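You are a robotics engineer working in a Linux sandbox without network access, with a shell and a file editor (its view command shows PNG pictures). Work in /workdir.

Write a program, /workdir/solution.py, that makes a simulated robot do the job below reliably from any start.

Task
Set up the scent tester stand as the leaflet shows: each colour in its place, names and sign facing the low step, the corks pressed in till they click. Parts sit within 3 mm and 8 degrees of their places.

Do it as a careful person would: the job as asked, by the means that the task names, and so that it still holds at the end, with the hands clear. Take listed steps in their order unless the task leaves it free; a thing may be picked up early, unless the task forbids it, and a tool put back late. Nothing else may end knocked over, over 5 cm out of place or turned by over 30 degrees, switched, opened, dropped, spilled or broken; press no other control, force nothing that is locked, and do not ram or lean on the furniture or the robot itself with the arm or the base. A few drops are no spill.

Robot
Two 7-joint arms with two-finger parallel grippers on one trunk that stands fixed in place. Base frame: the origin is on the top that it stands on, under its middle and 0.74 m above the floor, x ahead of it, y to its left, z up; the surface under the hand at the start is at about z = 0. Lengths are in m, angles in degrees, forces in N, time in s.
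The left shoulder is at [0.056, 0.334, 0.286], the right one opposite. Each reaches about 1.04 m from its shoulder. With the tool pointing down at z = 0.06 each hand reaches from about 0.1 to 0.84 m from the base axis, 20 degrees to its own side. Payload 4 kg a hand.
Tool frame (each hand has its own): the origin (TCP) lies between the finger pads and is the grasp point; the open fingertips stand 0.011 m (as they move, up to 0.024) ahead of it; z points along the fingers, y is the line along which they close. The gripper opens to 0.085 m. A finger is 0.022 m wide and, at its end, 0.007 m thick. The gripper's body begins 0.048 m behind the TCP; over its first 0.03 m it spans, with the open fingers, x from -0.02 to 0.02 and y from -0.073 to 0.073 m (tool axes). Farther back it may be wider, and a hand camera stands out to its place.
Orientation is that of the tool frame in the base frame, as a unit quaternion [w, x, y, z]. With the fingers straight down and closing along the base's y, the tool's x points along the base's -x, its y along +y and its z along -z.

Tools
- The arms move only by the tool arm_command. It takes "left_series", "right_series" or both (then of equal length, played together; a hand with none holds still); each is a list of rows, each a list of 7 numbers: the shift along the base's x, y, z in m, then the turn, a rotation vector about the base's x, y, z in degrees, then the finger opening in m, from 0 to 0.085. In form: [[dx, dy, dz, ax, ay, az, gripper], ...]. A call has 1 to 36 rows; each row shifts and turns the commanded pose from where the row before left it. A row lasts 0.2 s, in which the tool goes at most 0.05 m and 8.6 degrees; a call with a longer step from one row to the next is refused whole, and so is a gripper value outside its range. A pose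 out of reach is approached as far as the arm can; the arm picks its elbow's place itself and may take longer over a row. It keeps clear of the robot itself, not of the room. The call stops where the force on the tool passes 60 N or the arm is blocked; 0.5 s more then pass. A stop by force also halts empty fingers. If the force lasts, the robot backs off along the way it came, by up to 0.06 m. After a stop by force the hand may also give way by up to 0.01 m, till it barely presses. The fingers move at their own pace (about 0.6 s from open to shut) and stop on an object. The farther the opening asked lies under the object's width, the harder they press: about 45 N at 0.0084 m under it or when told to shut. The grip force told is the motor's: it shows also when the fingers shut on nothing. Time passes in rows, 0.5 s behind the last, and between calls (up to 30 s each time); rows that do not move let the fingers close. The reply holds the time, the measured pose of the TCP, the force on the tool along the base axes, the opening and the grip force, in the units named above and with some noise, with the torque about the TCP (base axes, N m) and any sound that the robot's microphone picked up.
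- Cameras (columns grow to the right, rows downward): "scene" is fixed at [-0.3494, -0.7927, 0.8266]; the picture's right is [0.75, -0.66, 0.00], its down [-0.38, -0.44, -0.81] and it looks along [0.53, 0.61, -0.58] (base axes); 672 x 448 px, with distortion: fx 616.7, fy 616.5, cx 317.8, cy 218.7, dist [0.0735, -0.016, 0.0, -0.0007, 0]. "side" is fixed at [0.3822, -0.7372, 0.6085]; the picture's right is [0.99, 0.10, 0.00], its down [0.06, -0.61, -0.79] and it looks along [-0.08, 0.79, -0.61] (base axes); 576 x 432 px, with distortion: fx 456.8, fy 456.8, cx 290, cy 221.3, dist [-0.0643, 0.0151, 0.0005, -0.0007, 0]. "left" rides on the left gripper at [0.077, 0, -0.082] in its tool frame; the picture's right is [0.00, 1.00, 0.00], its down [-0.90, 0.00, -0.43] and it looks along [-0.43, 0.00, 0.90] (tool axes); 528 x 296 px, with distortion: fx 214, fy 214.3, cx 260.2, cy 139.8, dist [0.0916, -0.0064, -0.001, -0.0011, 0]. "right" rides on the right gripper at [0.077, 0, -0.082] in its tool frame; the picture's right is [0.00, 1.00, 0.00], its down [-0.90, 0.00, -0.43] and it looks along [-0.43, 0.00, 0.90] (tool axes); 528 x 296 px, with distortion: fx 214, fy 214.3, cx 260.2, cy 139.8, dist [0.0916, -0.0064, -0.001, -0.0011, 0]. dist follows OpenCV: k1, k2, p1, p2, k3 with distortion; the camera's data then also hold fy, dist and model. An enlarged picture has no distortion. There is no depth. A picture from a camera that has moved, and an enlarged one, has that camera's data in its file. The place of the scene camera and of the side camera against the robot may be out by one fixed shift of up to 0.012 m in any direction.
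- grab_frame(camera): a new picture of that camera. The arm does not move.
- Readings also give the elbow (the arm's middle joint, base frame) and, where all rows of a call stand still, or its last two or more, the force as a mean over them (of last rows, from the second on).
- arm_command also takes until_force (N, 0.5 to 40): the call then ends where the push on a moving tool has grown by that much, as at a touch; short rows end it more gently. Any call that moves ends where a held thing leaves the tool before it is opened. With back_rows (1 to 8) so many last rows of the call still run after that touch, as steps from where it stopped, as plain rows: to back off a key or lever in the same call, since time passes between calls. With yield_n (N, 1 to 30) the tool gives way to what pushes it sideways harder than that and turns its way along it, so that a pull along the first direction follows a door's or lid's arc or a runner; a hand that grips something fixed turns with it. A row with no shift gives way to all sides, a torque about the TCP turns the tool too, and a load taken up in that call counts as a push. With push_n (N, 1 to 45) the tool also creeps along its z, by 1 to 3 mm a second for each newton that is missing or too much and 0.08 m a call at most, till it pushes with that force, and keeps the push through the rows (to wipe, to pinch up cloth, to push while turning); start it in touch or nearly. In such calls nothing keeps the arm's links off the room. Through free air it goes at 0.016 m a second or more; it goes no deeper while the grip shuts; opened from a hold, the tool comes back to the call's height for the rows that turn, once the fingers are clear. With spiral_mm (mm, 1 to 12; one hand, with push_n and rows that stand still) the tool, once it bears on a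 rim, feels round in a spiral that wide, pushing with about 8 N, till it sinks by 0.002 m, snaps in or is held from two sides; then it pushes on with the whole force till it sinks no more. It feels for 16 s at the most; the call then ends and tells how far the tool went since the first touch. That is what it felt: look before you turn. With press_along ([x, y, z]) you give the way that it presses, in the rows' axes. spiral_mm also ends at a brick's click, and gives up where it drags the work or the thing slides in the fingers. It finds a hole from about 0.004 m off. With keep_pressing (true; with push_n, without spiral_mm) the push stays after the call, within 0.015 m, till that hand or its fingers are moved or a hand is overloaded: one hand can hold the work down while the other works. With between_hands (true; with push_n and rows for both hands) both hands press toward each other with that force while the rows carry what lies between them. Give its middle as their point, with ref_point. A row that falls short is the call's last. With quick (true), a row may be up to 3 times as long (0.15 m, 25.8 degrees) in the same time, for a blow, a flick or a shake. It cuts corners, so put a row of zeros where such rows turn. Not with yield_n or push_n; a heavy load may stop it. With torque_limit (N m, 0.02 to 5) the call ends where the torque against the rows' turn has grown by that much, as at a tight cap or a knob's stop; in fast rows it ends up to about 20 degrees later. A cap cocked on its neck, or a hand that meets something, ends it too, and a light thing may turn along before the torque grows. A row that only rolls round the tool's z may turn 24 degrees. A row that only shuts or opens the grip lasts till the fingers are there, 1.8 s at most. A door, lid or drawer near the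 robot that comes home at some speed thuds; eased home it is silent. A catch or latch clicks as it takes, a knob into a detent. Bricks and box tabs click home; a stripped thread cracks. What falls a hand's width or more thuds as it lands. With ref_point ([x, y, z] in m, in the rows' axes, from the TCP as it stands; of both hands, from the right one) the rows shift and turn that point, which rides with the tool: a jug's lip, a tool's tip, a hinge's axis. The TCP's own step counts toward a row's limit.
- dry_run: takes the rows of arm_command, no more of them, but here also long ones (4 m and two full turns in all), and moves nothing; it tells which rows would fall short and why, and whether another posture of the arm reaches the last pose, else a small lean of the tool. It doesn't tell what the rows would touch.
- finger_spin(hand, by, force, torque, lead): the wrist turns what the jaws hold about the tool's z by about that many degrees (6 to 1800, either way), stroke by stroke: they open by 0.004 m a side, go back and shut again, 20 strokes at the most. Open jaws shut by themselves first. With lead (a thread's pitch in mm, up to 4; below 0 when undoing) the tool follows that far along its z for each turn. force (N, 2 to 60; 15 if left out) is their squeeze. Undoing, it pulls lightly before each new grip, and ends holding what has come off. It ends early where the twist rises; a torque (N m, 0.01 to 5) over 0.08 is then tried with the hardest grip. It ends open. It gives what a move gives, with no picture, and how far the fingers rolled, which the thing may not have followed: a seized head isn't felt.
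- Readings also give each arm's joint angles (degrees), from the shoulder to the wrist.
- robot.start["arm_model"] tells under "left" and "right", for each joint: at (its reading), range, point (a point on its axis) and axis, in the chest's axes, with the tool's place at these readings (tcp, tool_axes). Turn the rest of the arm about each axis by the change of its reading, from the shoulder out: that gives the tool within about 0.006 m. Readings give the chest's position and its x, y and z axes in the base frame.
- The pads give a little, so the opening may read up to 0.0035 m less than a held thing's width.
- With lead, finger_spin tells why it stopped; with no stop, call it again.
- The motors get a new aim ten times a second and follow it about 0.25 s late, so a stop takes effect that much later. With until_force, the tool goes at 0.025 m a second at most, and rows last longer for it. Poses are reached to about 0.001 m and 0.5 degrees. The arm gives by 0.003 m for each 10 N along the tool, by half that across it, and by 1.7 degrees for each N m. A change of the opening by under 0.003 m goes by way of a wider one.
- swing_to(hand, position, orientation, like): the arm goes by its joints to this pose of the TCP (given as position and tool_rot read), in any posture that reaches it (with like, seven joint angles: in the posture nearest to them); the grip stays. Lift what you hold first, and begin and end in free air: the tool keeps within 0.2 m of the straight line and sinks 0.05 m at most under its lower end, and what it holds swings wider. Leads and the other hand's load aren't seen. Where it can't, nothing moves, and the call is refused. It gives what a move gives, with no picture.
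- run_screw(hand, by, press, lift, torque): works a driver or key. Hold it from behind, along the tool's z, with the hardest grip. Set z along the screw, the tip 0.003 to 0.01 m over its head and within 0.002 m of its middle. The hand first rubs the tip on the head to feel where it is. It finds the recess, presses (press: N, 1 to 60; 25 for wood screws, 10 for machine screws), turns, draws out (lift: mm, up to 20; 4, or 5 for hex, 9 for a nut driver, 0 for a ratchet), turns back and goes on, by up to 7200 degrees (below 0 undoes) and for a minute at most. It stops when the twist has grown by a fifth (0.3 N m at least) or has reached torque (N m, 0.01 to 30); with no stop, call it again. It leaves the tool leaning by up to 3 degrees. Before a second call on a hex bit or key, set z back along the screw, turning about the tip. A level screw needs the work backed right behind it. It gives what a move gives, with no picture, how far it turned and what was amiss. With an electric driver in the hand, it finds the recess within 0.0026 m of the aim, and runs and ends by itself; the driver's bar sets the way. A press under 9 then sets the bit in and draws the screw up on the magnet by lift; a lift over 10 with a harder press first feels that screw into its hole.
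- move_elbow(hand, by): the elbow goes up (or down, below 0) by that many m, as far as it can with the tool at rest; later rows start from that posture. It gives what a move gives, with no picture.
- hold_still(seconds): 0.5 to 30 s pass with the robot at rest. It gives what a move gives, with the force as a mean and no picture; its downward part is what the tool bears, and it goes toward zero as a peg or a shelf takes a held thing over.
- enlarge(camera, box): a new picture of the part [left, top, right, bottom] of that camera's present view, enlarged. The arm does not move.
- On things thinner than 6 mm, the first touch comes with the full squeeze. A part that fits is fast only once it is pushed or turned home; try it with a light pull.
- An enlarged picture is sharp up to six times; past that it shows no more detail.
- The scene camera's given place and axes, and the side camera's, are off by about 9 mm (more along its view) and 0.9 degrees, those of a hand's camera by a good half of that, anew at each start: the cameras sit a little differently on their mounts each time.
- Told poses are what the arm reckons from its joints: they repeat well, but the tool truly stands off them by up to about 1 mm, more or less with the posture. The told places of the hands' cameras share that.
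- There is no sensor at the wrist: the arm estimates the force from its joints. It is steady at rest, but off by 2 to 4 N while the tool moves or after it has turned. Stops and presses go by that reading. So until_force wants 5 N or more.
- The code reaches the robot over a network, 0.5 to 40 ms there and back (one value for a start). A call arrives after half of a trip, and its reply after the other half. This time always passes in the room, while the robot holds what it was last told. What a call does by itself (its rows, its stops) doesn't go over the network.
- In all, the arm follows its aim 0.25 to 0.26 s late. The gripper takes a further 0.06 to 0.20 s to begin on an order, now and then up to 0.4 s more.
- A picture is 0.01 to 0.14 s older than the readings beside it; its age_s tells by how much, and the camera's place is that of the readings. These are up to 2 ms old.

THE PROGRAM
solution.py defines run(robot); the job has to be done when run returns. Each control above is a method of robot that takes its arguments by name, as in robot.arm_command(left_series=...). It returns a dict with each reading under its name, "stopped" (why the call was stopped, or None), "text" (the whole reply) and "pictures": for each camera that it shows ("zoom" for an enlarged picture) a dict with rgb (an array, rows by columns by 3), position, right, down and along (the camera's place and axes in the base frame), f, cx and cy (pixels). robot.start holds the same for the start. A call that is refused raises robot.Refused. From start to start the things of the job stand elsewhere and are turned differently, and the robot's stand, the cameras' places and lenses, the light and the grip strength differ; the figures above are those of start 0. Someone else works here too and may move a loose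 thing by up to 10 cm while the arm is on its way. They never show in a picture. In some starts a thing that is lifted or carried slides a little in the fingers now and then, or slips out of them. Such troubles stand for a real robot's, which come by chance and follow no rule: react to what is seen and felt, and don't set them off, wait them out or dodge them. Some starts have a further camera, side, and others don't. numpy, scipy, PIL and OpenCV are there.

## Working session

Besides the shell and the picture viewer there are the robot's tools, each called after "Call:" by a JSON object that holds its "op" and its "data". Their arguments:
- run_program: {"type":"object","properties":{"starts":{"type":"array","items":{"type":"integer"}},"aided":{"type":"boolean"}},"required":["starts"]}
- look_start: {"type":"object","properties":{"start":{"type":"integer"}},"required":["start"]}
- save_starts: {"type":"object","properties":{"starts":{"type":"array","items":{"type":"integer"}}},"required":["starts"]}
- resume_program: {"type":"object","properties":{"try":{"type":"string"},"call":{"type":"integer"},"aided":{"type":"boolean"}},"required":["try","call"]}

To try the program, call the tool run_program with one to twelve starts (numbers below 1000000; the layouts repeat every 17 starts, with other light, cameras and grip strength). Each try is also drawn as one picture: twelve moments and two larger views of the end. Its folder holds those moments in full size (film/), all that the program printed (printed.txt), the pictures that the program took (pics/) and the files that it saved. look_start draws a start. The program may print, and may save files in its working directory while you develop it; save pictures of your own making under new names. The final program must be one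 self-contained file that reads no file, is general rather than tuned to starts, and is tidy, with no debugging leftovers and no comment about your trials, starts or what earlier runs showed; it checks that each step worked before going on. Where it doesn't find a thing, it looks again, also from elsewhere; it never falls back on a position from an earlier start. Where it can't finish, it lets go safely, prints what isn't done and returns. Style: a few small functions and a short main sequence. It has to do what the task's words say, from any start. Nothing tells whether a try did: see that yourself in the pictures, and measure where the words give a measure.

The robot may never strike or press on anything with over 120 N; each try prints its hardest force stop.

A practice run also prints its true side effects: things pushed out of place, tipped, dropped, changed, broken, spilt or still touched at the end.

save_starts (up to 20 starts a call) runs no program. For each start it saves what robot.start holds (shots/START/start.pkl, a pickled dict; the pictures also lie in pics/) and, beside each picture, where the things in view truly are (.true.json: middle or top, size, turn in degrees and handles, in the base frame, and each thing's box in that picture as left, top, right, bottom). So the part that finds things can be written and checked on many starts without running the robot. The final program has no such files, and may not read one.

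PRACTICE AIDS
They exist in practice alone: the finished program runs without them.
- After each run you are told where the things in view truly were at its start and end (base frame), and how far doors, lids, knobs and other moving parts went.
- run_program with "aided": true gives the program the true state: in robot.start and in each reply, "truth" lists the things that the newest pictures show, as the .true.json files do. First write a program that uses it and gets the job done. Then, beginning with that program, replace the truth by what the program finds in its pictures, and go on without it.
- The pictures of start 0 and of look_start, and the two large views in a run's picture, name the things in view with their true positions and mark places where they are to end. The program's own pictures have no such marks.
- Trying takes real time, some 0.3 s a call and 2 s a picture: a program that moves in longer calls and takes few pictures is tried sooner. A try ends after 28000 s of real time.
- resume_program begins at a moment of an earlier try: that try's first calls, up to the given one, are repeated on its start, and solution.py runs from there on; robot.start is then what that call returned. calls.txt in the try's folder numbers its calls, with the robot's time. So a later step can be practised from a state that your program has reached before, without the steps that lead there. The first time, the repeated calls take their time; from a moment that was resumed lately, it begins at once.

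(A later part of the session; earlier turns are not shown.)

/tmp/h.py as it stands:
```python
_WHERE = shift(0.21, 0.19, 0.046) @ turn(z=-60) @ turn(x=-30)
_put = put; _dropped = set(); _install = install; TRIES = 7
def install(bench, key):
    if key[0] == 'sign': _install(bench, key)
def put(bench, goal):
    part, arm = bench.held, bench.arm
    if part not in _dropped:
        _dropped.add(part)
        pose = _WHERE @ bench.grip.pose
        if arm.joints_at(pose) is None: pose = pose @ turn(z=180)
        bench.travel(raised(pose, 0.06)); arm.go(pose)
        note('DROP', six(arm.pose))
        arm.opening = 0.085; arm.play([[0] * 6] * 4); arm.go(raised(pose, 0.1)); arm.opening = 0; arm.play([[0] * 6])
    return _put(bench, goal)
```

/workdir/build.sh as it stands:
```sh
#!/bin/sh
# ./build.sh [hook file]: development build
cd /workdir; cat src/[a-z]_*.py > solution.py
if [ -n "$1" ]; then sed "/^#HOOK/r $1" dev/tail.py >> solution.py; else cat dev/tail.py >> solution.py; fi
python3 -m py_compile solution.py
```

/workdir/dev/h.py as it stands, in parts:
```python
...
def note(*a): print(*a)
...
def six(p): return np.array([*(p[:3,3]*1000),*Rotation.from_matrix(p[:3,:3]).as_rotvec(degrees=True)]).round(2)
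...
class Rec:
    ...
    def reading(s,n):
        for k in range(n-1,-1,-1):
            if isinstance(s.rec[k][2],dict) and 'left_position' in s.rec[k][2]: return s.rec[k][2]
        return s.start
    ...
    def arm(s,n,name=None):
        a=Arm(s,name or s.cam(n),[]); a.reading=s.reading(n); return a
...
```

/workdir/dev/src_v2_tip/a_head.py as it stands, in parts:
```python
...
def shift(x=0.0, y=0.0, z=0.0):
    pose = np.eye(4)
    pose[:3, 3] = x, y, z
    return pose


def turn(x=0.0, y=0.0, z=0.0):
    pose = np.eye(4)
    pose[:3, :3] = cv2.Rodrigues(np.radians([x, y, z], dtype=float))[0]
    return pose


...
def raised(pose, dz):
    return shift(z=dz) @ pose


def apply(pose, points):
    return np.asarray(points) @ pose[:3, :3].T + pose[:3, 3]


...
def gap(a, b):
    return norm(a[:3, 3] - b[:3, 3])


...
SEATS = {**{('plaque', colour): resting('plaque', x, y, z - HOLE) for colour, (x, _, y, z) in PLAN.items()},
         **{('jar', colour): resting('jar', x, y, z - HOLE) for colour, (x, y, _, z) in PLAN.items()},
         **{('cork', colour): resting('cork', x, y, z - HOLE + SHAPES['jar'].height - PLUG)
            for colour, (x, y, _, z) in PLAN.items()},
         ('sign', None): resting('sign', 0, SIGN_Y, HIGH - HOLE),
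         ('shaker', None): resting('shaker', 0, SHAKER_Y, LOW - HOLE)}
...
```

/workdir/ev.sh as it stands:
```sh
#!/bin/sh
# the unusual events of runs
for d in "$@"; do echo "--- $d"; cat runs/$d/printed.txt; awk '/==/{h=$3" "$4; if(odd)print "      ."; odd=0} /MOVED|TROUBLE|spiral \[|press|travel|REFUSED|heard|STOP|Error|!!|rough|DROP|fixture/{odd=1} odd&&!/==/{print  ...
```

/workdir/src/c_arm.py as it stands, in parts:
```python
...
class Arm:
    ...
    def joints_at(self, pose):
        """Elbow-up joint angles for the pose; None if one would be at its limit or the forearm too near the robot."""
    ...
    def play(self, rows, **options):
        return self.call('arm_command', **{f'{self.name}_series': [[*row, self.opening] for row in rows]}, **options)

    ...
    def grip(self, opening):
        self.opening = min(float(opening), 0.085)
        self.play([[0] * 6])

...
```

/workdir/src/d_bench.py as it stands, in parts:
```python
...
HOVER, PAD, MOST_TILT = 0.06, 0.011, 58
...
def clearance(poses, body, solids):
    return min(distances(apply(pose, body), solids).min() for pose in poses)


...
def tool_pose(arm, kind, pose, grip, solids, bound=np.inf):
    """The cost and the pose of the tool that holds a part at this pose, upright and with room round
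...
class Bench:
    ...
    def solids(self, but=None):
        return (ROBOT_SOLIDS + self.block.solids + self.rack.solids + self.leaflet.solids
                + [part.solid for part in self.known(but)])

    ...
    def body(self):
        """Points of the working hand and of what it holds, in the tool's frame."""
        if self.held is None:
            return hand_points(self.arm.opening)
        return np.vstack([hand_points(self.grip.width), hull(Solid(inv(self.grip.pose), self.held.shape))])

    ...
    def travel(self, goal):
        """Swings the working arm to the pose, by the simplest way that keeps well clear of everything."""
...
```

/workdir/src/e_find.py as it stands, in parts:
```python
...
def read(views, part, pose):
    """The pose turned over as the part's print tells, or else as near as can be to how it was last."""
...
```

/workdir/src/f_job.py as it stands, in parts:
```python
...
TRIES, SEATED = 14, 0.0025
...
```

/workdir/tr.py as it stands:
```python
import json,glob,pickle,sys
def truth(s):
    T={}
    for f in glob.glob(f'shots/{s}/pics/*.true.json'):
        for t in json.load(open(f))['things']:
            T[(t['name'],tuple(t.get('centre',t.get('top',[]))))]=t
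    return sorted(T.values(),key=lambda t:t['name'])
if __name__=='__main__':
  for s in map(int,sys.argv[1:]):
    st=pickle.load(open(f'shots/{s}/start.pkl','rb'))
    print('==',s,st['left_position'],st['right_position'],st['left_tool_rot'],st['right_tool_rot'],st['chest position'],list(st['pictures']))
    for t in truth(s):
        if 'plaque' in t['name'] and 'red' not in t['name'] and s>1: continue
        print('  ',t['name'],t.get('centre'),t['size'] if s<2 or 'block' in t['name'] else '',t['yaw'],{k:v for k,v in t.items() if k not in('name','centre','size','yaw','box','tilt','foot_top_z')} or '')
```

```bash
cd /workdir && ./ev.sh 021_start18 021_start21 021_start22 021_start23
```

```text
--- 021_start18
jar yellow: 283 #283 arm_com r t=456.4 p=[0.1845, -0.0686, 0.0854] F=[-0.2, 0.7, -1.8] w=0.0 g=20.8 STOP the held thing left the tool 
jar yellow: 283 TROUBLE the fingers are empty ([0.185, -0.067, 0.019], 121.0, 0)
jar yellow: 298 rough [185.29 -66.76 19. -0. -0. 54.65] 573 0.79 | T [ 0.3 0.2 -0. ] tilt 0/0
jar yellow: 311 close [ 185.6 -66.56 19. -0. 0. -119.28] 593 0.82 next [(533, 0), (381, 180), (359, 180)]
jar yellow: 311 settled [185.6 -66.56 19. -0. -0. -41.11] | T [0.6 0.4 0. ] tilt 0/0
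jar yellow: 311 plan right 0.1 grip [ 0. 0. 19.7 180. 0. 0. ] w 0.038 tilt 0 goal seat
jar yellow: 315 confirm [-0.52 -0.13 0. -0. -0. 0. ] 0.81 | T [0.1 0.7 0. ] tilt 0/0
jar yellow: 324 refit block [-0.63 0.27 0.15] 0.74
jar yellow: 326 in hand [-0.84 0.29 0.75 -0. -0.08 0. ] 0.63 | T [ 0.3 -0.1 -0.9] tilt 0/0
jar yellow: 328 stop -0.5 []
jar yellow: 332 refit block [-0. -0.06 -0.07] 0.85
jar yellow: 334 confirm [ 0.52 -0.52 0. 0. -0. -0. ] 0.81 | T [ 0.4 0.7 -0. ] tilt 0/0
 .
--- 021_start21
plaque purple: 190 #190 arm_com l {'push_n': 10, 'spiral_mm': 2.5, 'press_along': [0, 0, -1]} t=310.1 p=[0.2962, 0.1675, 0.0584] F=[1.1, -1.3, 2.3] w=0.0048 g=26.2 STOP it sank and bears aga
plaque purple: 190 spiral [1.1 0.4 0.3] []
plaque purple: 195 refit block [ 0.32 0.16 -0.11] 0.87
plaque purple: 197 confirm [ 0.83 0.2 0. 1.48 0.01 -0.17] 0.67 | T [-0.8 -0.2 0. ] tilt 1/0 yaw -174/-174.0
 .
--- 021_start22
plaque red: 72 #72 arm_com r {'push_n': 10, 'spiral_mm': 2.5, 'press_along': [0, 0, -1]} t=146.5 p=[0.3279, 0.0956, 0.0817] F=[-1.7, -1.0, 0.3] w=0.0048 g=23.0 STOP it sank and bears again, 
plaque red: 72 spiral [-1.1 -2.9 -0.4] []
plaque red: 77 refit block [ 0.4 -0.59 0.1 ] 0.98
plaque red: 79 confirm [-0.9 0.1 -0. 0.74 -0. -0.03] 0.76 | T [ 0.3 -0.1 -0. ] tilt 1/0 yaw -87/-86.0
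 .
plaque green: 114 #114 arm_com l t=212.3 p=[0.3772, 0.3257, 0.0909] F=[0.2, -1.2, -2.0] w=0.0 g=21.2 STOP the held thing left the tool 
plaque green: 114 TROUBLE the fingers are empty ([0.377, 0.326, 0.023], -86.0, 0)
plaque green: 129 rough [ 377.15 326.04 22.39 131.51 -122.91 -0. ] 131 0.26 | T [ 0.1 0. -0.6] tilt 180/0 yaw -86/-86.0
plaque green: 142 close [377.08 326.09 23.66 -0. -0. -85.62] 212 0.42 next [(212, 180), (189, 1), (162, 172), (14, 90)]
plaque green: 142 inks [25.3, 2.7, 3.7, 16.0]
plaque green: 142 settled [377.08 326.09 23.66 -0. -0. -85.62] | T [0.1 0.1 0.7] tilt 0/0 yaw -86/-86.0
plaque green: 142 plan left 1.8 grip [ -0. -0. 23.09 0. 180. 0. ] w 0.005 tilt 0 goal seat
plaque green: 146 refit rack [-1.44 0.07 0.1 ] 0.86
plaque green: 148 confirm [ 1.42 0.35 0. -0.01 0. -0.25] 0.74 | T [0.4 0. 0.7] tilt 0/0 yaw -86/-86.0
plaque green: 156 refit block [-0.35 0.02 -0.24] 0.94
plaque green: 158 stop 3.8 []
plaque green: 159 #159 arm_com l {'push_n': 10, 'spiral_mm': 2.5, 'press_along': [0, 0, -1]} t=342.6 p=[0.3356, -0.0238, 0.0792] F=[-4.1, -1.9, 10.7] w=0.0052 g=23.2 {'the left tool went sin
plaque green: 159 spiral [0.1 2.1 3.1] []
plaque green: 165 refit block [-0.08 0.15 -0.06] 0.96
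plaque green: 178 close [ 335.35 -25.59 53.38 -123.65 -130.81 -0. ] 227 0.46 next [(227, 180), (200, 1), (127, 20), (104, 90), (101, 171)]
plaque green: 178 inks [24.8, 2.8, 13.3, 4.3]
plaque green: 178 settled [335.35 -25.59 53.38 -0. -0. -86.77] | T [-0.6 0.4 0.4] tilt 0/0 yaw -87/-87.0
 .
--- 021_start23
jar black: 321 travel room 0.0096 0.0156 3
jar black: 325 confirm [-0.1 -1.6 0. 0. 0. 0. ] 0.67 | T [-0.1 0.4 0. ] tilt 0/0
jar black: 329 travel room 0.0032 -0.0001 2
jar black: 333 refit block [ 0.23 0.43 -0.05] 0.81
jar black: 335 in hand [-0.19 0.19 0.72 -0. -0.34 -0. ] 0.52 | T [ 0. -0. -0.3] tilt 0/0
jar black: 337 stop -0.4 []
jar black: 341 refit block [ 0.3 -0.04 -0.39] 0.72
jar black: 343 confirm [0.2 0.03 0. 0. 0. 0. ] 0.67 | T [ 1.1 -0.3 -0. ] tilt 0/0
 .
```

View /workdir/runs/021_start22/film.png

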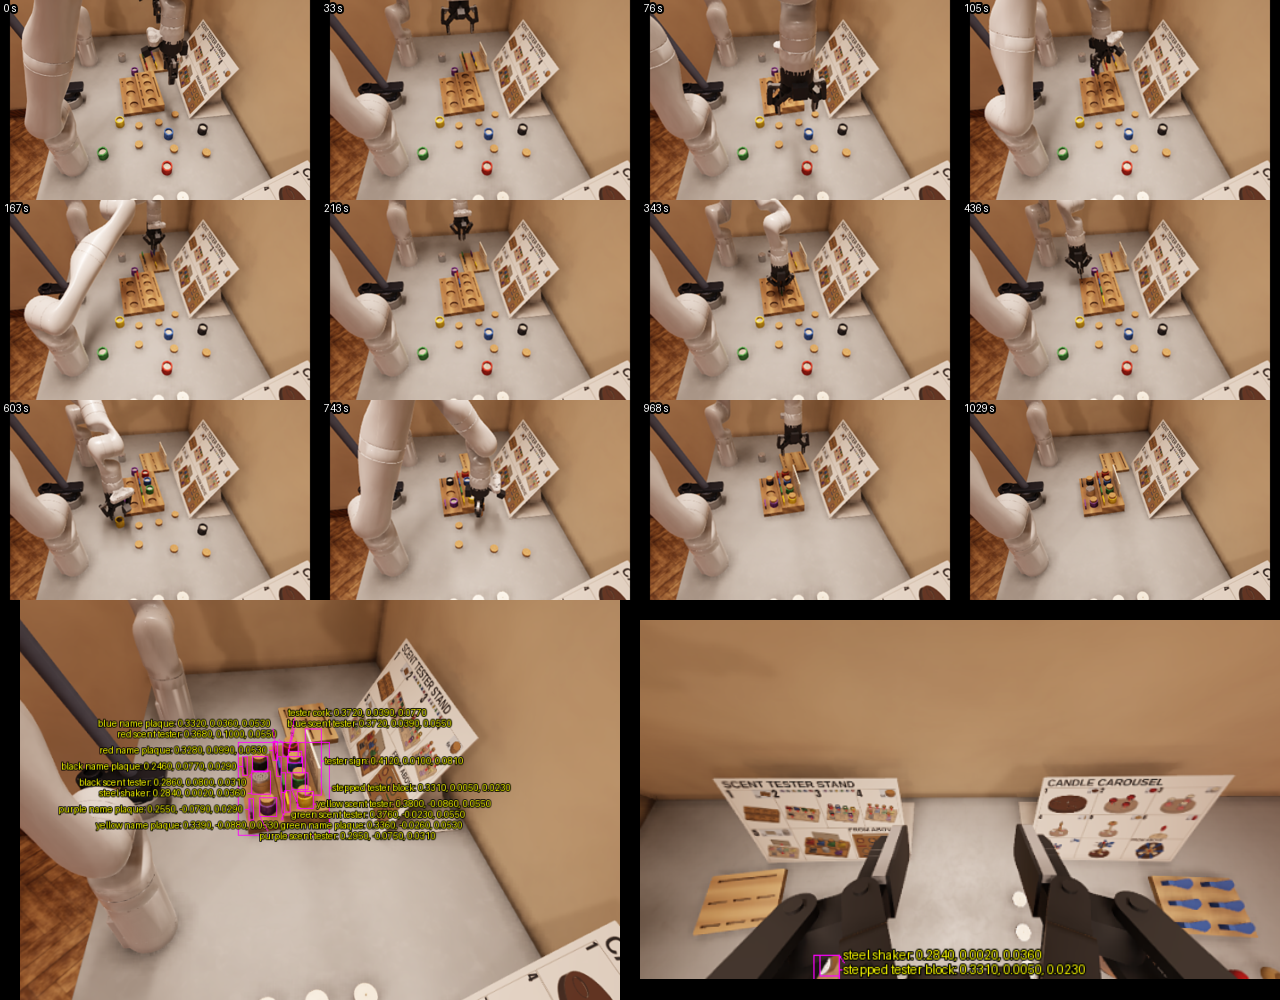

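```bash
cd /workdir && for d in runs/009* runs/010* runs/011* runs/012* runs/021*; do awk -v d=$d '/==/{h=$3" "$4} /  stop /{s=$3} /spiral \[/{print d, h, "stop", s, $0}' $d/log.txt; done | sed 's/runs\///; s/  */ /g' | cut -c1-120; echo; for d in runs/009* runs/011* runs/012* runs/021*; do awk -v d=$d '/==/{h=$3" "$4} /in hand/{print d, h, $0}' $d/log.txt; done | sed 's/runs\///; s/\[/[ /; s/  */ /g' | awk '{x=$8;z=$10; if(x<0)x=-x; if(z<0)z=-z; if(x>2||z>2.2) print}' | cut -c1-150
```

```text
011_start1 jar green stop [ 236 spiral [-1.83 2.56 -6.3 0.97 1.31 -1.05] [] stopped in row 3 (right hand): it sank and b
011_start1 jar purple stop [-0.4 295 spiral [-1. 1.65 0.1 0. -0. 0.08] [] stopped in row 3 (right hand): it sank and bea
012_start12 plaque blue stop [ 94 spiral [-0.81 -2.61 0.69 -1.03 0.32 -0.1 ] [] stopped in row 3 (right hand): it sank a
012_start12 plaque yellow stop [-0.24 140 spiral [-1.47 -2.87 0.89 -1.45 0.1 0.01] [] stopped in row 3 (right hand): it 
012_start12 plaque black stop [-0.08 162 spiral [-1.99 -2.52 0.79 -0.85 0.63 0.1 ] [] stopped in row 3 (right hand): it 
012_start12 jar green stop [-2.05 252 spiral [-4.21 3.25 -8.63 1.22 0.44 -2.48] [] stopped in row 3 (right hand): it san
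012_start12 cork black stop [-0.24 425 spiral [-2.58 -3.29 -0.17 -1.06 -0.23 -2.55] ['snap'] chest axes: [[1.0, 0.0, 0.0
012_start12 cork black stop [ 458 spiral [ -1.2 3.41 -18.78 -0.56 0.41 -0.04] [] chest axes: [[1.0, 0.0, 0.0001], [0.0, 
012_start12 sign None stop [ 531 spiral [-0.26 -3.08 1.19 -0.67 -0.28 -0.65] [] chest axes: [[1.0, 0.0, 0.0001], [0.0, 1
012_start3 plaque red stop [-0.08 72 spiral [-1.88 3.33 0.89 1.95 0.69 0.27] [] stopped in row 3 (right hand): it sank a
012_start3 sign None stop [ 552 spiral [ 2.09 -0.2 -3.11 -0. 0.11 -0.04] [] chest axes: [[1.0, 0.0, 0.0001], [0.0, 1.0, 
012_start4 jar blue stop [ 244 spiral [-0.96 1.15 0.8 0. 0. -0.42] [] stopped in row 3 (right hand): it sank and bears a
021_start21 plaque purple stop 10.0 190 spiral [1.1 0.4 0.3] []
021_start22 plaque red stop 7.7 72 spiral [-1.1 -2.9 -0.4] []
021_start22 plaque green stop 3.8 159 spiral [0.1 2.1 3.1] []

011_start1 jar green 233 in hand [ 6.82 1.81 4.77 0. -5.84 0. ] 0.48 block [0.06 0.81 0.24] 0.92 | T [ 3.1 4.2 10.6] 1
011_start1 cork green 353 in hand [ 2.95 0.08 1.91 0. -6.15 -0. ] 0.75 block [-0.09 0.07 -0. ] 0.96 
011_start1 cork yellow 371 in hand [ 2.51 -0.68 2.37 0. -5.15 0. ] 0.86 block [ 0.1 -0.05 0.03] 0.63 
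011_start1 cork black 389 in hand [ 2.59 0.02 2.28 0. -5.65 -0. ] 0.84 block [ 0.15 -0.39 -0. ] 0.93 
011_start1 cork purple 411 in hand [ 2.84 0.53 1.91 -0. -4.92 -0. ] 0.86 block [-0.05 0.75 0.28] 0.95 
011_start1 sign None 433 in hand [ -3.6 -0.89 3.99 -0. 4.78 -0. ] 0.99 block [-0.59 -0.6 -0.3 ] 0.73 | T [-1.2 1.2 3. ] 0
012_start0 plaque black 158 in hand [ 3.4 0.45 0.41 -0. -5.39 -0. ] 0.86 block [ 0.44 -0.1 -0.02] 1.0 | T [ 0.1 -1.8 5.3] 0
012_start0 jar purple 312 in hand [ 4.51 -0.58 0.95 0. -5.49 -0. ] 0.42 block [-0.27 0.19 0.07] 0.8 | T [ 2.4 -1.9 5.7] 1
012_start0 cork red 332 in hand [ 2.67 -0.14 2.6 0. -5.01 -0. ] 0.84 block [-0.25 -0.16 0.07] 0.97 
012_start0 cork blue 352 in hand [ 2.9 -0.13 2.29 0. -5.11 0. ] 0.72 block [-0.17 -0.12 -0.02] 0.93 
012_start0 cork green 372 in hand [ 2.72 -0.6 2.38 -0. -5.19 0. ] 0.67 block [ 0.8 -0.03 -0. ] 0.99 
012_start0 cork yellow 392 in hand [ 2.75 0.33 2.32 -0. -4.97 -0. ] 0.65 block [-0.52 -0.14 -0.01] 0.87 
012_start0 cork black 416 in hand [ 1.94 -1.28 2.48 -0. -5.45 -0. ] 0.83 block [ 1.41 0.43 -0.06] 0.9 
012_start10 cork red 409 in hand [ 3.23 0.31 2.56 -0. -5.96 0. ] 0.85 block [0.25 0.08 0.03] 0.98 
012_start10 cork green 449 in hand [ 3.17 0.06 2.33 0. -5.49 -0. ] 0.74 block [ 0.09 0.16 -0.02] 0.97 
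012_start10 cork black 506 in hand [ 2.22 0.44 2.38 -0. -5.79 -0. ] 0.78 block [0.31 0.04 0.08] 0.98 
012_start10 cork purple 546 in hand [ 2.28 -0.23 1.87 0. -4.65 -0. ] 0.85 block [-1.81 0.86 -0.12] 0.91 
012_start12 plaque red 69 in hand [ -1.32 0.18 4.33 -0. -1.61 -0. ] 0.7 block [ 0.33 0.07 -0.02] 0.99 | T [0.3 1.8 3.9] 0
012_start12 plaque blue 91 in hand [ -0.98 0.35 4.6 0. -1.62 -0. ] 0.62 block [-0.02 0.03 0.02] 1.0 | T [0.2 2. 3.7] 0
012_start12 plaque green 114 in hand [ -1.7 0.36 4.68 -0. -0.81 0. ] 0.64 block [-0.28 0.17 -0.06] 0.98 | T [0.7 1.7 4.5] 0
012_start12 jar purple 318 in hand [ -0.64 0.49 -2.47 0. -2.8 0. ] 0.79 block [-0.22 0.05 -0.14] 0.81 | T [ 0.1 0.2 -1.4] 0
012_start12 cork green 378 in hand [ 2.62 -0.62 2.83 -0. -5.85 -0. ] 0.74 block [ 0.02 0.21 -0.04] 0.99 
012_start12 cork black 422 in hand [ -2.64 -1.75 -0.72 -0. 0.59 0. ] 0.85 block [ 0.38 -0.48 -0.06] 0.61 
012_start12 sign None 528 in hand [ 1.27 1.48 3.49 -0. -0.57 0. ] 0.85 block [ 0.99 0.13 -0.19] 0.84 | T [ 1.1 -1. 3.2] 0
012_start14 plaque blue 91 in hand [ -13.29 1.68 33.04 0. -8.22 0. ] 0.75 block [ 0.27 0.01 -0.02] 0.98 | T [ 2.1 16.3 32.8] 0
012_start14 plaque black 155 in hand [ -15.17 0.78 13.11 0. 8.79 0. ] 0.65 block [-0.32 -0. 0.13] 0.98 | T [ 0.9 12.8 12.4] 0
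012_start14 cork red 325 in hand [ 2.34 0.2 1.36 -0. -5.35 -0. ] 0.9 block [0.05 0.22 0.02] 0.98 
012_start14 cork black 410 in hand [ 3.34 1.13 1.93 0. -5.17 0. ] 0.87 block [ 0.05 -0.17 0.02] 0.86 
012_start14 cork purple 434 in hand [ 2.84 -0.95 2.62 -0. -6.3 0. ] 0.9 block [-0.17 0.24 -0.02] 0.93 
012_start15 plaque blue 93 in hand [ 0.97 -0.91 -2.9 0. -0.54 0. ] 0.99 block [ 0.4 -0.37 0.06] 0.94 | T [-0.3 0.8 -1.5] 0
012_start15 sign None 580 in hand [ 3.19 -0.16 -6.96 -0. -1.71 -0. ] 0.91 block [ 0.89 -0.94 -0.16] 0.74 | T [-1.1 0.4 -6.9] 0
012_start2 plaque yellow 137 in hand [ -5.92 -1.28 6.65 0. 3.72 0. ] 0.82 block [-0.08 -0.17 0. ] 0.91 | T [-4.3 -1.7 10.8] 1
012_start2 cork red 340 in hand [ 6.47 0.67 4.75 0. -2.35 -0. ] 0.61 block [-0.11 0.55 0.09] 0.96 
012_start2 cork blue 365 in hand [ 1.54 -0.65 3.14 -0. -4.05 0. ] 0.73 block [ 0.82 -0.54 -0.19] 0.95 
012_start2 cork black 446 in hand [ 2.77 -0.53 3.32 0. -5.87 0. ] 0.88 block [0.3 0.19 0.03] 0.76 
012_start2 cork purple 466 in hand [ 2.32 1.03 2.18 -0. -3.55 -0. ] 0.66 block [ 0.24 -0.26 0.04] 0.4 
012_start3 plaque black 200 in hand [ 1.3 0.99 -4.95 0. -0.23 -0. ] 0.85 block [ 0.88 0.64 -0.16] 0.95 | T [ 1.5 1.8 -1.9] 1
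012_start3 cork red 422 in hand [ 2.1 -0.03 1.33 -0. -5.44 0. ] 0.89 block [-0.23 0.57 -0.05] 0.99 
012_start3 cork blue 443 in hand [ 2.64 0.24 1.74 -0. -5.17 0. ] 0.86 block [ 0.15 0.06 -0.03] 1.0 
012_start3 cork yellow 487 in hand [ 2.49 0.43 1.66 -0. -5.36 0. ] 0.8 block [-0.08 -0.07 0.08] 0.87 
012_start3 cork black 507 in hand [ 3.1 0.43 1.54 -0. -5.33 0. ] 0.9 block [-0.19 0.26 -0.05] 0.98 
012_start3 cork purple 529 in hand [ 2.31 0.01 1.66 0. -5.27 0. ] 0.88 block [ 0.06 -0.53 0.13] 0.98 
012_start3 sign None 549 in hand [ 1.42 0.59 -2.76 -0. 0.08 0. ] 0.69 block [ 0.34 0.52 -0.11] 0.98 | T [ 1. 1. -2.7] 0
012_start4 plaque red 69 in hand [ 2.59 -0.87 -0.48 0. -0.02 -0. ] 1.0 block [ 0.43 0.04 -0.05] 0.92 | T [-1.7 0.2 -0.6] 1
012_start4 plaque green 114 in hand [ 2.16 -0.65 -0.79 0. -0.29 0. ] 0.89 block [-0.05 -0.25 -0.02] 0.98 | T [-1.7 0.9 -1.1] 0
012_start4 plaque black 155 in hand [ 2.29 -0.55 -3.82 -0. -0.18 -0. ] 0.92 block [-0.17 0.69 0.04] 0.95 | T [-1.8 0.2 -0.9] 0
012_start4 jar yellow 312 in hand [ 0.43 -0.49 -2.47 0. -0.37 0. ] 0.95 block [-0.25 -0.04 -0.04] 0.92 | T [-1.1 0.8 -0.2] 0
012_start4 cork yellow 473 in hand [ 2.79 -0.51 1.69 0. -4.79 0. ] 0.84 block [ 0.13 -0.13 -0.03] 0.86 
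012_start4 cork purple 520 in hand [ 0.24 -0.41 -2.41 0. 0.34 0. ] 0.98 block [ 0.27 -0.05 0.19] 0.84 
012_start5 cork blue 355 in hand [ 3.36 0.74 3.12 -0. -6.42 0. ] 0.86 block [-0.15 0.18 -0.03] 0.96 
012_start5 cork green 375 in hand [ 3.85 0.27 3.44 -0. -6.09 0. ] 0.85 block [0.05 0.1 0.03] 0.93 
012_start5 cork yellow 395 in hand [ 3.19 0.25 2.81 -0. -6.13 -0. ] 0.81 block [-0.11 0.06 -0.02] 0.64 
012_start5 cork black 419 in hand [ 3.67 -0.44 2.38 0. -5.18 -0. ] 0.85 block [ 1.05 -0.73 0.12] 0.99 
012_start7 cork blue 351 in hand [ 2.27 -0.55 1.33 -0. -5.44 0. ] 0.87 block [0.16 0.17 0. ] 1.0 
012_start7 cork green 371 in hand [ 2.51 -0.46 1.81 -0. -5.66 -0. ] 0.88 block [-0.15 0.36 -0.05] 1.0 
012_start7 cork yellow 395 in hand [ 2.12 -0.88 1.09 0. -5.33 -0. ] 0.9 block [0.46 0.16 0.08] 0.9 
012_start7 sign None 460 in hand [ -0.18 0.83 -2.86 -0. 0.05 0. ] 0.96 block [-0.55 -0.1 0. ] 0.73 | T [ 0.3 -1. -2.3] 0
021_start18 cork yellow 469 in hand [ 0.74 0.35 2.68 0. 0.18 0. ] 0.49 
021_start21 jar black 310 in hand [ -0.87 0.15 4.07 -0. -0.69 -0. ] 0.52 | T [-0.2 -0.7 -0.4] tilt 1/0
021_start21 cork purple 472 in hand [ 0.71 0.24 2.99 -0. -0.25 -0. ] 0.57 | T [-0.3 -0.4 0.4] tilt 0/0
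021_start22 cork purple 537 in hand [ 0.13 0.18 3.48 0. 0.23 -0. ] 0.61 
```

```bash
cd /workdir && cat > dev/slide.py <<'EOF'
exec(open('/workdir/dev/h.py').read())
# position of held plates in the tool frame, from the truth, at the pick and while carried
for run in sys.argv[1:]:
    R=Rec(run); last={}; held=None; out=[]
    for n,(name,kw,r) in enumerate(R.rec,1):
        if not isinstance(r,dict): continue
        for h in ('left','right'):
            rd=R.reading(n)
            w=rd[h+'_width']; g=rd[h+'_grasp_force']
            if 0.003<w<0.007 and g>10:
                T=R.arm(n,h).pose
                for t in r.get('truth') or []:
                    if ('plaque' in t['name'] or 'sign' in t['name']) and norm(np.array(t['centre'])-T[:3,3])<0.05 and r.get('pictures') and t['foot_top_z'][0]>0.035+ (0.01 if T[2,3]>0.1 else -0.01):
                        p=(apply(inv(T),t['centre'])*1000).round(1)
                        if abs(p[1])<3: out.append(f"{t['name'][:3]}{h[0]} {p[0]},{p[1]},{p[2]} t{t['tilt']}")
    print(run,' | '.join(out))
EOF
python3 dev/slide.py $(ls runs | grep -E "^(012|021)")
```

```text
012_start0 redr 1.7,-0.4,28.7 t0 | redr 1.3,-0.3,29.4 t0 | blul -0.1,-0.3,29.9 t0 | blul 0.2,0.0,29.0 t0 | grel -0.5,0.5,28.9 t1 | grel 0.5,0.1,29.3 t0 | yell 0.1,0.1,28.6 t0 | yell -0.2,0.3,33.9 t0 | blal 0.3,0.0,28.9 t0 | blal -0.0,-0.4,34.1 t0 | purl -0.2,0.4,29.3 t0 | purl -0.6,0.4,28.7 t0 | tesl -1.8,0.2,42.7 t0 | tesl -1.4,0.0,43.2 t0
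012_start10 redr 1.8,0.1,29.6 t0 | redr 1.7,-0.0,29.0 t0 | blul 0.9,-0.0,28.7 t0 | blul 1.1,-0.3,29.0 t0 | grel 0.9,-0.1,28.6 t0 | grel 0.2,0.6,28.6 t0 | yell 1.4,0.5,29.1 t0 | yell 1.1,-0.1,29.2 t0
012_start12 redr 0.4,0.7,28.6 t0 | redr 0.0,0.2,28.7 t0 | blur -0.3,0.8,29.3 t0 | blur -0.6,0.4,28.2 t0 | grer 0.1,1.4,29.0 t0 | grer 0.1,-0.1,28.9 t0 | yelr 0.0,0.5,28.2 t0 | yelr 0.0,-0.3,28.3 t0 | blar 0.8,0.7,29.2 t1 | blar -0.0,0.4,28.3 t1 | purl 1.4,-0.5,29.1 t0 | purl 2.0,0.2,28.1 t0 | tesl -0.2,0.4,42.6 t0 | tesl 0.0,0.2,42.8 t0
012_start14 redr -0.4,0.9,29.0 t1 | redr -0.6,0.7,29.0 t0 | blur -0.1,1.0,29.1 t1 | blur -0.8,0.2,29.0 t0 | grer -0.4,0.6,29.1 t1 | grer -0.1,-0.1,29.4 t0 | yelr 0.2,0.5,28.9 t1 | yelr 0.3,0.8,29.2 t0 | blar 0.5,0.9,28.9 t0 | blar -0.3,0.3,28.6 t0 | purr -2.0,1.1,31.0 t0 | purr -1.9,0.9,31.2 t0
012_start15 redr -1.6,-1.1,30.6 t1 | redr -2.3,0.2,30.6 t0 | blul -0.6,-0.3,29.0 t1 | blul -0.4,-0.1,30.5 t0 | grel -1.1,0.5,27.8 t0 | grel -0.7,0.2,28.9 t1 | yell 1.3,-0.1,31.1 t1 | yell 0.7,0.6,31.7 t0 | blal -0.4,-0.3,28.7 t1 | blal -0.2,0.4,28.2 t0 | purl 2.4,-0.2,33.1 t0 | tesl -1.4,0.6,43.4 t0 | tesl -0.7,0.2,43.2 t0
012_start2 redr 0.3,-0.5,29.1 t1 | redr -0.4,0.6,28.3 t0 | blul -0.0,-0.4,27.7 t0 | blul -0.1,0.5,28.2 t1 | grer -0.6,0.3,32.1 t1 | grer -0.9,0.3,32.1 t1 | yelr 1.0,0.4,28.6 t0 | yelr 0.3,0.0,33.3 t1 | blar 1.2,0.5,29.3 t1 | blar 1.4,-0.4,29.0 t0 | purl 0.4,0.1,29.2 t0 | purl -0.1,0.5,29.1 t0 | tesl 0.3,-0.5,42.9 t0 | tesl -0.8,0.5,43.1 t0
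012_start3 redr 0.9,0.4,29.0 t0 | redr -0.3,0.5,28.0 t0 | blur 1.7,0.4,28.8 t0 | blur 0.1,0.7,28.7 t0 | yell 1.2,-0.4,29.0 t0 | yell 0.8,0.6,28.2 t0 | blar -1.2,-0.9,29.5 t0 | blar 0.3,-0.8,32.1 t1 | purl 1.3,-0.6,29.2 t1 | purl 0.1,1.4,28.9 t0 | tesr 2.0,-0.1,42.6 t0 | tesr 0.5,0.4,43.2 t0
012_start4 redr -0.5,-0.3,28.9 t0 | redr -0.9,-0.4,29.0 t1 | blul -0.5,0.2,28.2 t1 | blul -0.0,-0.2,28.2 t0 | grel -0.1,0.8,29.0 t0 | grel -0.5,0.4,28.8 t0 | yell -0.5,-0.4,29.8 t0 | yell -0.0,-0.2,29.6 t0 | blal -0.8,0.2,29.8 t1 | blal -0.5,-0.1,32.0 t0 | purl -0.6,-0.0,28.8 t0 | purl -0.2,0.2,28.9 t1
012_start5 redr 1.3,-0.3,29.0 t1 | redr 0.5,-0.8,29.3 t0 | blur 1.6,0.1,28.6 t0 | blur 1.3,-0.7,29.4 t0 | grel 2.3,-0.3,28.8 t0 | grel 2.7,0.3,29.5 t0 | yell 2.4,-0.3,29.0 t0 | yell 2.6,0.3,28.8 t0 | blal 2.3,0.0,29.1 t0 | blal 2.0,0.2,28.9 t0 | purl 2.4,0.1,29.0 t0 | purl 2.2,0.5,29.1 t0 | tesl 2.5,-0.2,43.2 t0 | tesl 2.9,1.0,43.4 t0
012_start7 redl 0.7,0.1,28.1 t0 | redl 0.2,-0.0,28.5 t1 | blul 0.2,-0.5,28.9 t0 | blul -0.4,0.1,29.5 t0 | grel 0.3,0.3,29.0 t0 | grel 0.3,0.2,29.3 t0 | yell -0.5,0.1,29.2 t0 | yell -0.6,0.1,29.2 t0 | blal 1.3,-0.3,30.8 t0 | blal 1.5,0.2,30.5 t0 | purl -0.2,-0.6,28.5 t0 | purl 0.2,-0.1,29.1 t0 | tesl 1.3,0.5,43.1 t0 | tesl 1.1,0.5,43.6 t0
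021_start18 redr 0.0,0.5,29.1 t1 | blul 0.3,-0.3,29.2 t0 | grel 0.7,0.4,29.3 t0 | yell -1.3,0.1,28.9 t0 | blar -1.5,0.0,23.1 t0 | purl -0.2,0.5,28.4 t0 | tesl -1.6,-0.1,34.3 t0
021_start21 redr 0.4,0.2,29.6 t0 | blul 0.1,-0.0,29.3 t0 | grel -0.8,-0.2,29.3 t0 | yell 0.0,0.1,29.5 t0 | blal -0.2,0.2,29.1 t0 | purl -1.6,0.3,29.2 t0 | tesl 0.2,-0.3,34.5 t0
021_start22 redr -1.0,0.0,28.3 t0 | blur 0.2,-0.2,29.3 t0 | grel -1.7,0.5,26.5 t0 | yell -0.1,0.0,28.3 t0 | blal -0.4,-0.3,28.9 t0 | purl -2.3,-0.1,29.2 t0 | tesl -0.9,-0.7,34.2 t0
021_start23 redr -0.6,0.4,29.3 t0 | blur -0.5,0.0,29.4 t0 | grer -1.4,-0.4,23.4 t0 | yelr -0.6,-0.4,29.4 t0 | blar -0.4,0.4,28.0 t0 | purr -1.8,-0.2,28.9 t0 | purl 0.7,0.4,25.4 t0 | tesl -0.8,0.3,34.6 t0
```

```bash
cd /workdir && for d in runs/009* runs/010* runs/011* runs/012* runs/015* runs/021*; do [ -f $d/log.txt ] && awk -v d=$d '/==/{h=$3" "$4} /left the tool/{print d, h, $0; k=1} k&&/settled|MOVED/{print "     ", $0; k=0}' $d/log.txt; done | sed 's/runs\///; s/  */ /g; s/F=.*g=[0-9.]*//' | cut -c1-190
```

```text
012_start15 plaque purple 176 #176 arm_com l {'until_force': 10} t=292.3 p=[0.2231, 0.2585, 0.0963]  STOP stopped in row 2 (left hand): the held thing left the tool; the commanded pose is no
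012_start15 plaque purple 176 TROUBLE stopped in row 2 (left hand): the held thing left the tool; the commanded pose is now the measured one {'name': 'purple name plaque', 'centre': [0.214, 
 302 MOVED yellow scent tester [0.145, -0.22, 0.079] -24.0 0 -> [0.225, -0.156, 0.019] -68.0 90
012_start15 jar yellow 302 #302 swing_t l t=495.8 p=[0.1889, -0.1068, 0.1278]  STOP stopped (left hand): the held thing left the tool; the commanded pose is now the measured one {'head pan, 
012_start15 jar yellow 302 TROUBLE stopped (left hand): the held thing left the tool; the commanded pose is now the measured one {'name': 'yellow scent tester', 'centre': [0.225, -0.156, 0.0
 388 MOVED purple scent tester [0.254, -0.201, 0.079] -170.0 0 -> [0.35, -0.3, 0.316] 124.0 12
012_start15 cork purple 534 #534 swing_t r t=846.5 p=[0.4125, -0.0704, 0.2922]  STOP stopped (right hand): the held thing left the tool; the commanded pose is now the measured one {'head pan
012_start15 cork purple 534 TROUBLE stopped (right hand): the held thing left the tool; the commanded pose is now the measured one 
012_start2 cork yellow 399 #399 arm_com l t=648.8 p=[0.3581, -0.1047, 0.0766]  STOP stopped in row 9 (left hand): the held thing left the tool; the commanded pose is now the measured one 
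012_start2 cork yellow 399 TROUBLE stopped in row 9 (left hand): the held thing left the tool; the commanded pose is now the measured one 
012_start3 plaque green 107 #107 arm_com r t=196.6 p=[0.3078, 0.3366, 0.09]  STOP stopped in row 8 (right hand): the held thing left the tool; the commanded pose is now the measured one 
012_start3 plaque green 107 TROUBLE stopped in row 8 (right hand): the held thing left the tool; the commanded pose is now the measured one {'name': 'green name plaque', 'centre': [0.308, 0.
 289 MOVED green scent tester [0.194, -0.158, 0.079] 60.0 0 -> [0.344, -0.093, 0.019] 107.0 90
012_start3 jar green 289 #289 swing_t l t=489.7 p=[0.3804, 0.0106, 0.1292]  STOP stopped (left hand): the held thing left the tool; the commanded pose is now the measured one 
012_start3 jar green 289 TROUBLE stopped (left hand): the held thing left the tool; the commanded pose is now the measured one {'name': 'green scent tester', 'centre': [0.344, -0.093, 0.019]
 378 MOVED black scent tester [0.664, -0.353, 0.079] 20.0 0 -> [0.349, -0.3, 0.317] 30.0 12
012_start4 jar red 191 #191 arm_com l t=303.0 p=[0.2121, -0.0649, 0.1007]  STOP stopped in row 10 (left hand): the held thing left the tool; the commanded pose is now the measured one 
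012_start4 jar red 191 TROUBLE stopped in row 10 (left hand): the held thing left the tool; the commanded pose is now the measured one {'name': 'red scent tester', 'centre': [0.238, -0.103, 
 280 MOVED yellow scent tester [0.1, -0.19, 0.019] 97.0 0 -> [0.097, -0.194, 0.019] 93.0 0
012_start4 jar yellow 280 #280 arm_com l t=444.9 p=[0.1002, -0.1895, 0.0847]  STOP stopped in row 9 (left hand): the held thing left the tool; the commanded pose is now the measured one 
012_start4 jar yellow 280 TROUBLE stopped in row 9 (left hand): the held thing left the tool; the commanded pose is now the measured one {'name': 'yellow scent tester', 'centre': [0.097, -0.
012_start4 cork red 387 #387 arm_com r t=605.7 p=[0.4236, -0.2341, 0.0768]  STOP stopped in row 9 (right hand): the held thing left the tool; the commanded pose is now the measured one 
012_start4 cork red 387 TROUBLE stopped in row 9 (right hand): the held thing left the tool; the commanded pose is now the measured one 
021_start18 jar yellow 283 #283 arm_com r t=456.4 p=[0.1845, -0.0686, 0.0854]  STOP stopped in row 10 (right hand): the held thing left the tool; the commanded pose is now the measured one 
 311 settled [185.6 -66.56 19. -0. -0. -41.11] | T [0.6 0.4 0. ] tilt 0/0
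021_start22 plaque green 114 #114 arm_com l t=212.3 p=[0.3772, 0.3257, 0.0909]  STOP stopped in row 8 (left hand): the held thing left the tool; the commanded pose is now the measured one 
 142 settled [377.08 326.09 23.66 -0. -0. -85.62] | T [0.1 0.1 0.7] tilt 0/0 yaw -86/-86.0
```

```bash
cd /workdir && cat > dev/hook_drop2.py <<'EOF'
# development only: lets some parts fall on purpose, to practise the recovery
_put = put; _dropped = set(); _rng = [None]; _install = install; TRIES = 10
def install(bench, key):
    try: _install(bench, key)
    except Trouble as t:
        print('FAILED', key, t); note('FAILED', key, t)
        for p in bench.parts:
            if p.lost: p.lost = False; p.pose = shift(0.9, -0.9, 0.02)
        p = min((p for p in bench.parts if not p.done and p.kind == key[0] and p.colour in (key[1], 'tan')), key=lambda p: gap(p.pose, bench.block.pose @ SEATS[key])); p.done = True
        if key[0] == 'jar': raise
def put(bench, goal):
    part, arm = bench.held, bench.arm
    if _rng[0] is None: _rng[0] = np.random.default_rng(int(abs(bench.arms[0].robot.start['left_position'][1]) * 1e4) + _SEED)
    rng = _rng[0]
    if part not in _dropped:
        _dropped.add(part)
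        if rng.random() < _ODDS.get(part.kind, 0):
            tool = tool_pose(arm, part.kind, goal, bench.grip, bench.solids())[1]
            share = rng.choice([0, 0, 0.3, 0.6, 1])
            pose = (raised(tool, HOVER) if share > 0.5 else arm.aim).copy()
            pose[:3, 3] = arm.aim[:3, 3] * (1 - share) + raised(tool, HOVER)[:3, 3] * share + (*rng.normal(0, 0.007, 2), 0.02 * (0 < share < 1))
            pose = pose @ turn(*rng.normal(0, 6, 2))
            if arm.joints_at(pose) is not None and clearance([pose], bench.body(), bench.solids()) > 0.008: bench.travel(pose)
            note('DROP', share, six(arm.pose))
            arm.opening = min(0.085, bench.grip.width + 0.02); arm.play([[0] * 6] * 3); arm.opening = 0; arm.play([[0] * 6])
    return _put(bench, goal)
EOF
(echo "_ODDS={'plaque':0.35,'jar':0.3,'cork':0.35,'shaker':0.8}; _SEED=0"; cat dev/hook_drop2.py) > /tmp/h.py; ./build.sh /tmp/h.py
```

```text
(no output)
```

Call:
{"op": "run_program", "data": {"starts": [24,25,26,27], "aided": true}}

```text
start 24: the program ran to its end; ended at 2274 s after 1036 calls; force stops 0; side effects: none; picture: runs/022_start24/film.png
truly, at the start (base frame, m): stepped tester block middle [0.336, 0.133, 0.023], turned -92.0 degrees; red scent tester middle [0.456, -0.091, 0.019], turned -83.0 degrees; red name plaque middle [0.377, 0.348, 0.023], turned -96.0 degrees; blue scent tester middle [0.145, 0.113, 0.019], turned -56.0 degrees; blue name plaque middle [0.438, 0.402, 0.023], turned -96.0 degrees; green scent tester middle [0.483, 0.068, 0.019], turned 50.0 degrees; green name plaque middle [0.389, 0.467, 0.023], turned -96.0 degrees; yellow scent tester middle [0.297, -0.125, 0.019], turned 117.0 degrees; yellow name plaque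 middle [0.432, 0.342, 0.023], turned -96.0 degrees; black scent tester middle [0.281, -0.24, 0.019], turned 63.0 degrees; black name plaque middle [0.383, 0.408, 0.023], turned -96.0 degrees; purple scent tester middle [0.29, -0.056, 0.019], turned 92.0 degrees; purple name plaque middle [0.444, 0.462, 0.023], turned -96.0 degrees; tester sign middle [0.492, 0.397, 0.051], turned -96.0 degrees; steel shaker middle [0.164, 0.309, 0.024], turned -118.0 degrees; tester cork middle [0.102, -0.128, 0.01], turned -149.0 degrees
truly, at the end (base frame, m): stepped tester block middle [0.336, 0.133, 0.023], turned -92.0 degrees; red scent tester middle [0.383, 0.225, 0.055], turned -146.0 degrees; red name plaque middle [0.342, 0.226, 0.053], turned -92.0 degrees; blue scent tester middle [0.38, 0.163, 0.055], turned -85.0 degrees; blue name plaque middle [0.341, 0.163, 0.053], turned -92.0 degrees; green scent tester middle [0.378, 0.101, 0.055], turned 49.0 degrees; green name plaque middle [0.338, 0.102, 0.053], turned -92.0 degrees; yellow scent tester middle [0.376, 0.038, 0.055], turned 146.0 degrees; yellow name plaque middle [0.336, 0.04, 0.053], turned -92.0 degrees; black scent tester middle [0.299, 0.212, 0.031], turned 123.0 degrees; black name plaque middle [0.258, 0.214, 0.029], turned -92.0 degrees; purple scent tester middle [0.293, 0.057, 0.031], turned 111.0 degrees; purple name plaque middle [0.252, 0.057, 0.029], turned -92.0 degrees; tester sign middle [0.417, 0.13, 0.081], turned -92.0 degrees; steel shaker middle [0.29, 0.135, 0.036], turned -150.0 degrees; tester cork middle [0.376, 0.038, 0.077], turned -106.0 degrees

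start 25: the program ran to its end; ended at 5009 s after 1806 calls; force stops 0; side effects: none; picture: runs/022_start25/film.png
truly, at the start (base frame, m): stepped tester block middle [0.213, 0.078, 0.023], turned 1.0 degrees; red scent tester middle [0.205, -0.113, 0.019], turned -47.0 degrees; red name plaque middle [0.328, 0.233, 0.023], turned -80.0 degrees; blue scent tester middle [0.268, -0.411, 0.019], turned -152.0 degrees; blue name plaque middle [0.372, 0.301, 0.023], turned -80.0 degrees; green scent tester middle [0.35, -0.295, 0.019], turned 89.0 degrees; green name plaque middle [0.308, 0.351, 0.023], turned -80.0 degrees; yellow scent tester middle [0.402, -0.108, 0.019], turned 16.0 degrees; yellow name plaque middle [0.382, 0.242, 0.023], turned -80.0 degrees; black scent tester middle [0.257, -0.278, 0.019], turned 16.0 degrees; black name plaque middle [0.318, 0.292, 0.023], turned -80.0 degrees; purple scent tester middle [0.392, -0.029, 0.019], turned 1.0 degrees; purple name plaque middle [0.362, 0.36, 0.023], turned -80.0 degrees; tester sign middle [0.426, 0.31, 0.051], turned -80.0 degrees; steel shaker middle [0.156, 0.312, 0.024], turned -127.0 degrees; tester cork middle [0.394, 0.158, 0.01], turned -139.0 degrees
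truly, at the end (base frame, m): stepped tester block middle [0.21, 0.108, 0.023], turned 10.0 degrees; red scent tester middle [0.111, 0.133, 0.055], turned 7.0 degrees; red name plaque middle [0.119, 0.095, 0.053], turned 10.0 degrees; blue scent tester middle [0.172, 0.145, 0.055], turned -113.0 degrees; blue name plaque middle [0.18, 0.106, 0.053], turned 10.0 degrees; green scent tester middle [0.233, 0.156, 0.055], turned 173.0 degrees; green name plaque middle [0.241, 0.117, 0.053], turned 10.0 degrees; yellow scent tester middle [0.294, 0.168, 0.055], turned -6.0 degrees; yellow name plaque middle [0.301, 0.128, 0.053], turned 10.0 degrees; black scent tester middle [0.141, 0.055, 0.031], turned -18.0 degrees; black name plaque middle [0.149, 0.03, 0.039], turned 19.0 degrees; purple scent tester middle [0.295, 0.082, 0.031], turned 8.0 degrees; purple name plaque middle [0.301, 0.043, 0.029], turned 10.0 degrees; tester sign middle [0.188, 0.23, 0.048], turned 10.0 degrees; steel shaker middle [0.186, 0.259, 0.022], turned 169.0 degrees; tester cork middle [0.111, 0.133, 0.077], turned -99.0 degrees
FAILED ('shaker', None) the arm met something

start 26: the program ran to its end; ended at 1895 s after 892 calls; force stops 0; side effects: none; picture: runs/022_start26/film.png
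truly, at the start (base frame, m): stepped tester block middle [0.386, 0.046, 0.023], turned -85.0 degrees; red scent tester middle [0.353, -0.258, 0.019], turned 38.0 degrees; red name plaque middle [0.378, 0.25, 0.023], turned -59.0 degrees; blue scent tester middle [0.487, -0.259, 0.019], turned 96.0 degrees; blue name plaque middle [0.395, 0.33, 0.023], turned -59.0 degrees; green scent tester middle [0.441, -0.351, 0.019], turned -159.0 degrees; green name plaque middle [0.317, 0.353, 0.023], turned -59.0 degrees; yellow scent tester middle [0.144, 0.023, 0.019], turned -72.0 degrees; yellow name plaque middle [0.426, 0.279, 0.023], turned -59.0 degrees; black scent tester middle [0.218, -0.038, 0.019], turned -71.0 degrees; black name plaque middle [0.347, 0.302, 0.023], turned -59.0 degrees; purple scent tester middle [0.341, -0.184, 0.019], turned -155.0 degrees; purple name plaque middle [0.364, 0.381, 0.023], turned -59.0 degrees; tester sign middle [0.442, 0.358, 0.051], turned -59.0 degrees; steel shaker middle [0.581, 0.336, 0.024], turned 165.0 degrees; tester cork middle [0.33, -0.432, 0.01], turned 62.0 degrees
truly, at the end (base frame, m): stepped tester block middle [0.386, 0.046, 0.023], turned -85.0 degrees; red scent tester middle [0.421, 0.142, 0.055], turned -3.0 degrees; red name plaque middle [0.381, 0.139, 0.053], turned -85.0 degrees; blue scent tester middle [0.426, 0.08, 0.055], turned 116.0 degrees; blue name plaque middle [0.387, 0.077, 0.053], turned -85.0 degrees; green scent tester middle [0.432, 0.019, 0.055], turned 79.0 degrees; green name plaque middle [0.392, 0.015, 0.053], turned -85.0 degrees; yellow scent tester middle [0.437, -0.043, 0.055], turned -143.0 degrees; yellow name plaque middle [0.396, -0.047, 0.053], turned -85.0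 degrees; black scent tester middle [0.339, 0.12, 0.031], turned -82.0 degrees; black name plaque middle [0.299, 0.116, 0.029], turned -85.0 degrees; purple scent tester middle [0.353, -0.036, 0.031], turned -121.0 degrees; purple name plaque middle [0.312, -0.04, 0.029], turned -85.0 degrees; tester sign middle [0.467, 0.052, 0.081], turned -85.0 degrees; steel shaker middle [0.339, 0.042, 0.036], turned 121.0 degrees; tester cork middle [0.353, -0.036, 0.053], turned 127.0 degrees

start 27: the program ran to its end; ended at 2366 s after 1042 calls; force stops 0; side effects: none; picture: runs/022_start27/film.png
truly, at the start (base frame, m): stepped tester block middle [0.351, 0.049, 0.023], turned -93.0 degrees; red scent tester middle [0.439, -0.325, 0.019], turned 72.0 degrees; red name plaque middle [0.327, 0.248, 0.023], turned -91.0 degrees; blue scent tester middle [0.169, 0.098, 0.019], turned -108.0 degrees; blue name plaque middle [0.383, 0.307, 0.023], turned -91.0 degrees; green scent tester middle [0.328, -0.241, 0.019], turned 37.0 degrees; green name plaque middle [0.329, 0.368, 0.023], turned -91.0 degrees; yellow scent tester middle [0.117, -0.005, 0.019], turned -104.0 degrees; yellow name plaque middle [0.382, 0.247, 0.023], turned -91.0 degrees; black scent tester middle [0.369, -0.139, 0.019], turned 178.0 degrees; black name plaque middle [0.328, 0.308, 0.023], turned -91.0 degrees; purple scent tester middle [0.182, -0.112, 0.019], turned 84.0 degrees; purple name plaque middle [0.384, 0.367, 0.023], turned -91.0 degrees; tester sign middle [0.438, 0.307, 0.051], turned -91.0 degrees; steel shaker middle [0.223, 0.276, 0.024], turned -126.0 degrees; tester cork middle [0.457, -0.118, 0.01], turned 170.0 degrees
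truly, at the end (base frame, m): stepped tester block middle [0.351, 0.032, 0.023], turned -91.0 degrees; red scent tester middle [0.396, 0.125, 0.055], turned 101.0 degrees; red name plaque middle [0.356, 0.126, 0.053], turned -91.0 degrees; blue scent tester middle [0.394, 0.063, 0.055], turned -165.0 degrees; blue name plaque middle [0.354, 0.063, 0.053], turned -91.0 degrees; green scent tester middle [0.393, 0.001, 0.055], turned 66.0 degrees; green name plaque middle [0.353, 0.001, 0.053], turned -91.0 degrees; yellow scent tester middle [0.392, -0.062, 0.055], turned -135.0 degrees; yellow name plaque middle [0.352, -0.06, 0.053], turned -91.0 degrees; black scent tester middle [0.312, 0.111, 0.031], turned -161.0 degrees; black name plaque middle [0.271, 0.113, 0.029], turned -91.0 degrees; purple scent tester middle [0.309, -0.045, 0.031], turned 141.0 degrees; purple name plaque middle [0.268, -0.043, 0.029], turned -91.0 degrees; tester sign middle [0.432, 0.03, 0.081], turned -91.0 degrees; steel shaker middle [0.303, 0.033, 0.036], turned -115.0 degrees; tester cork middle [0.393, 0.001, 0.077], turned -172.0 degrees
```

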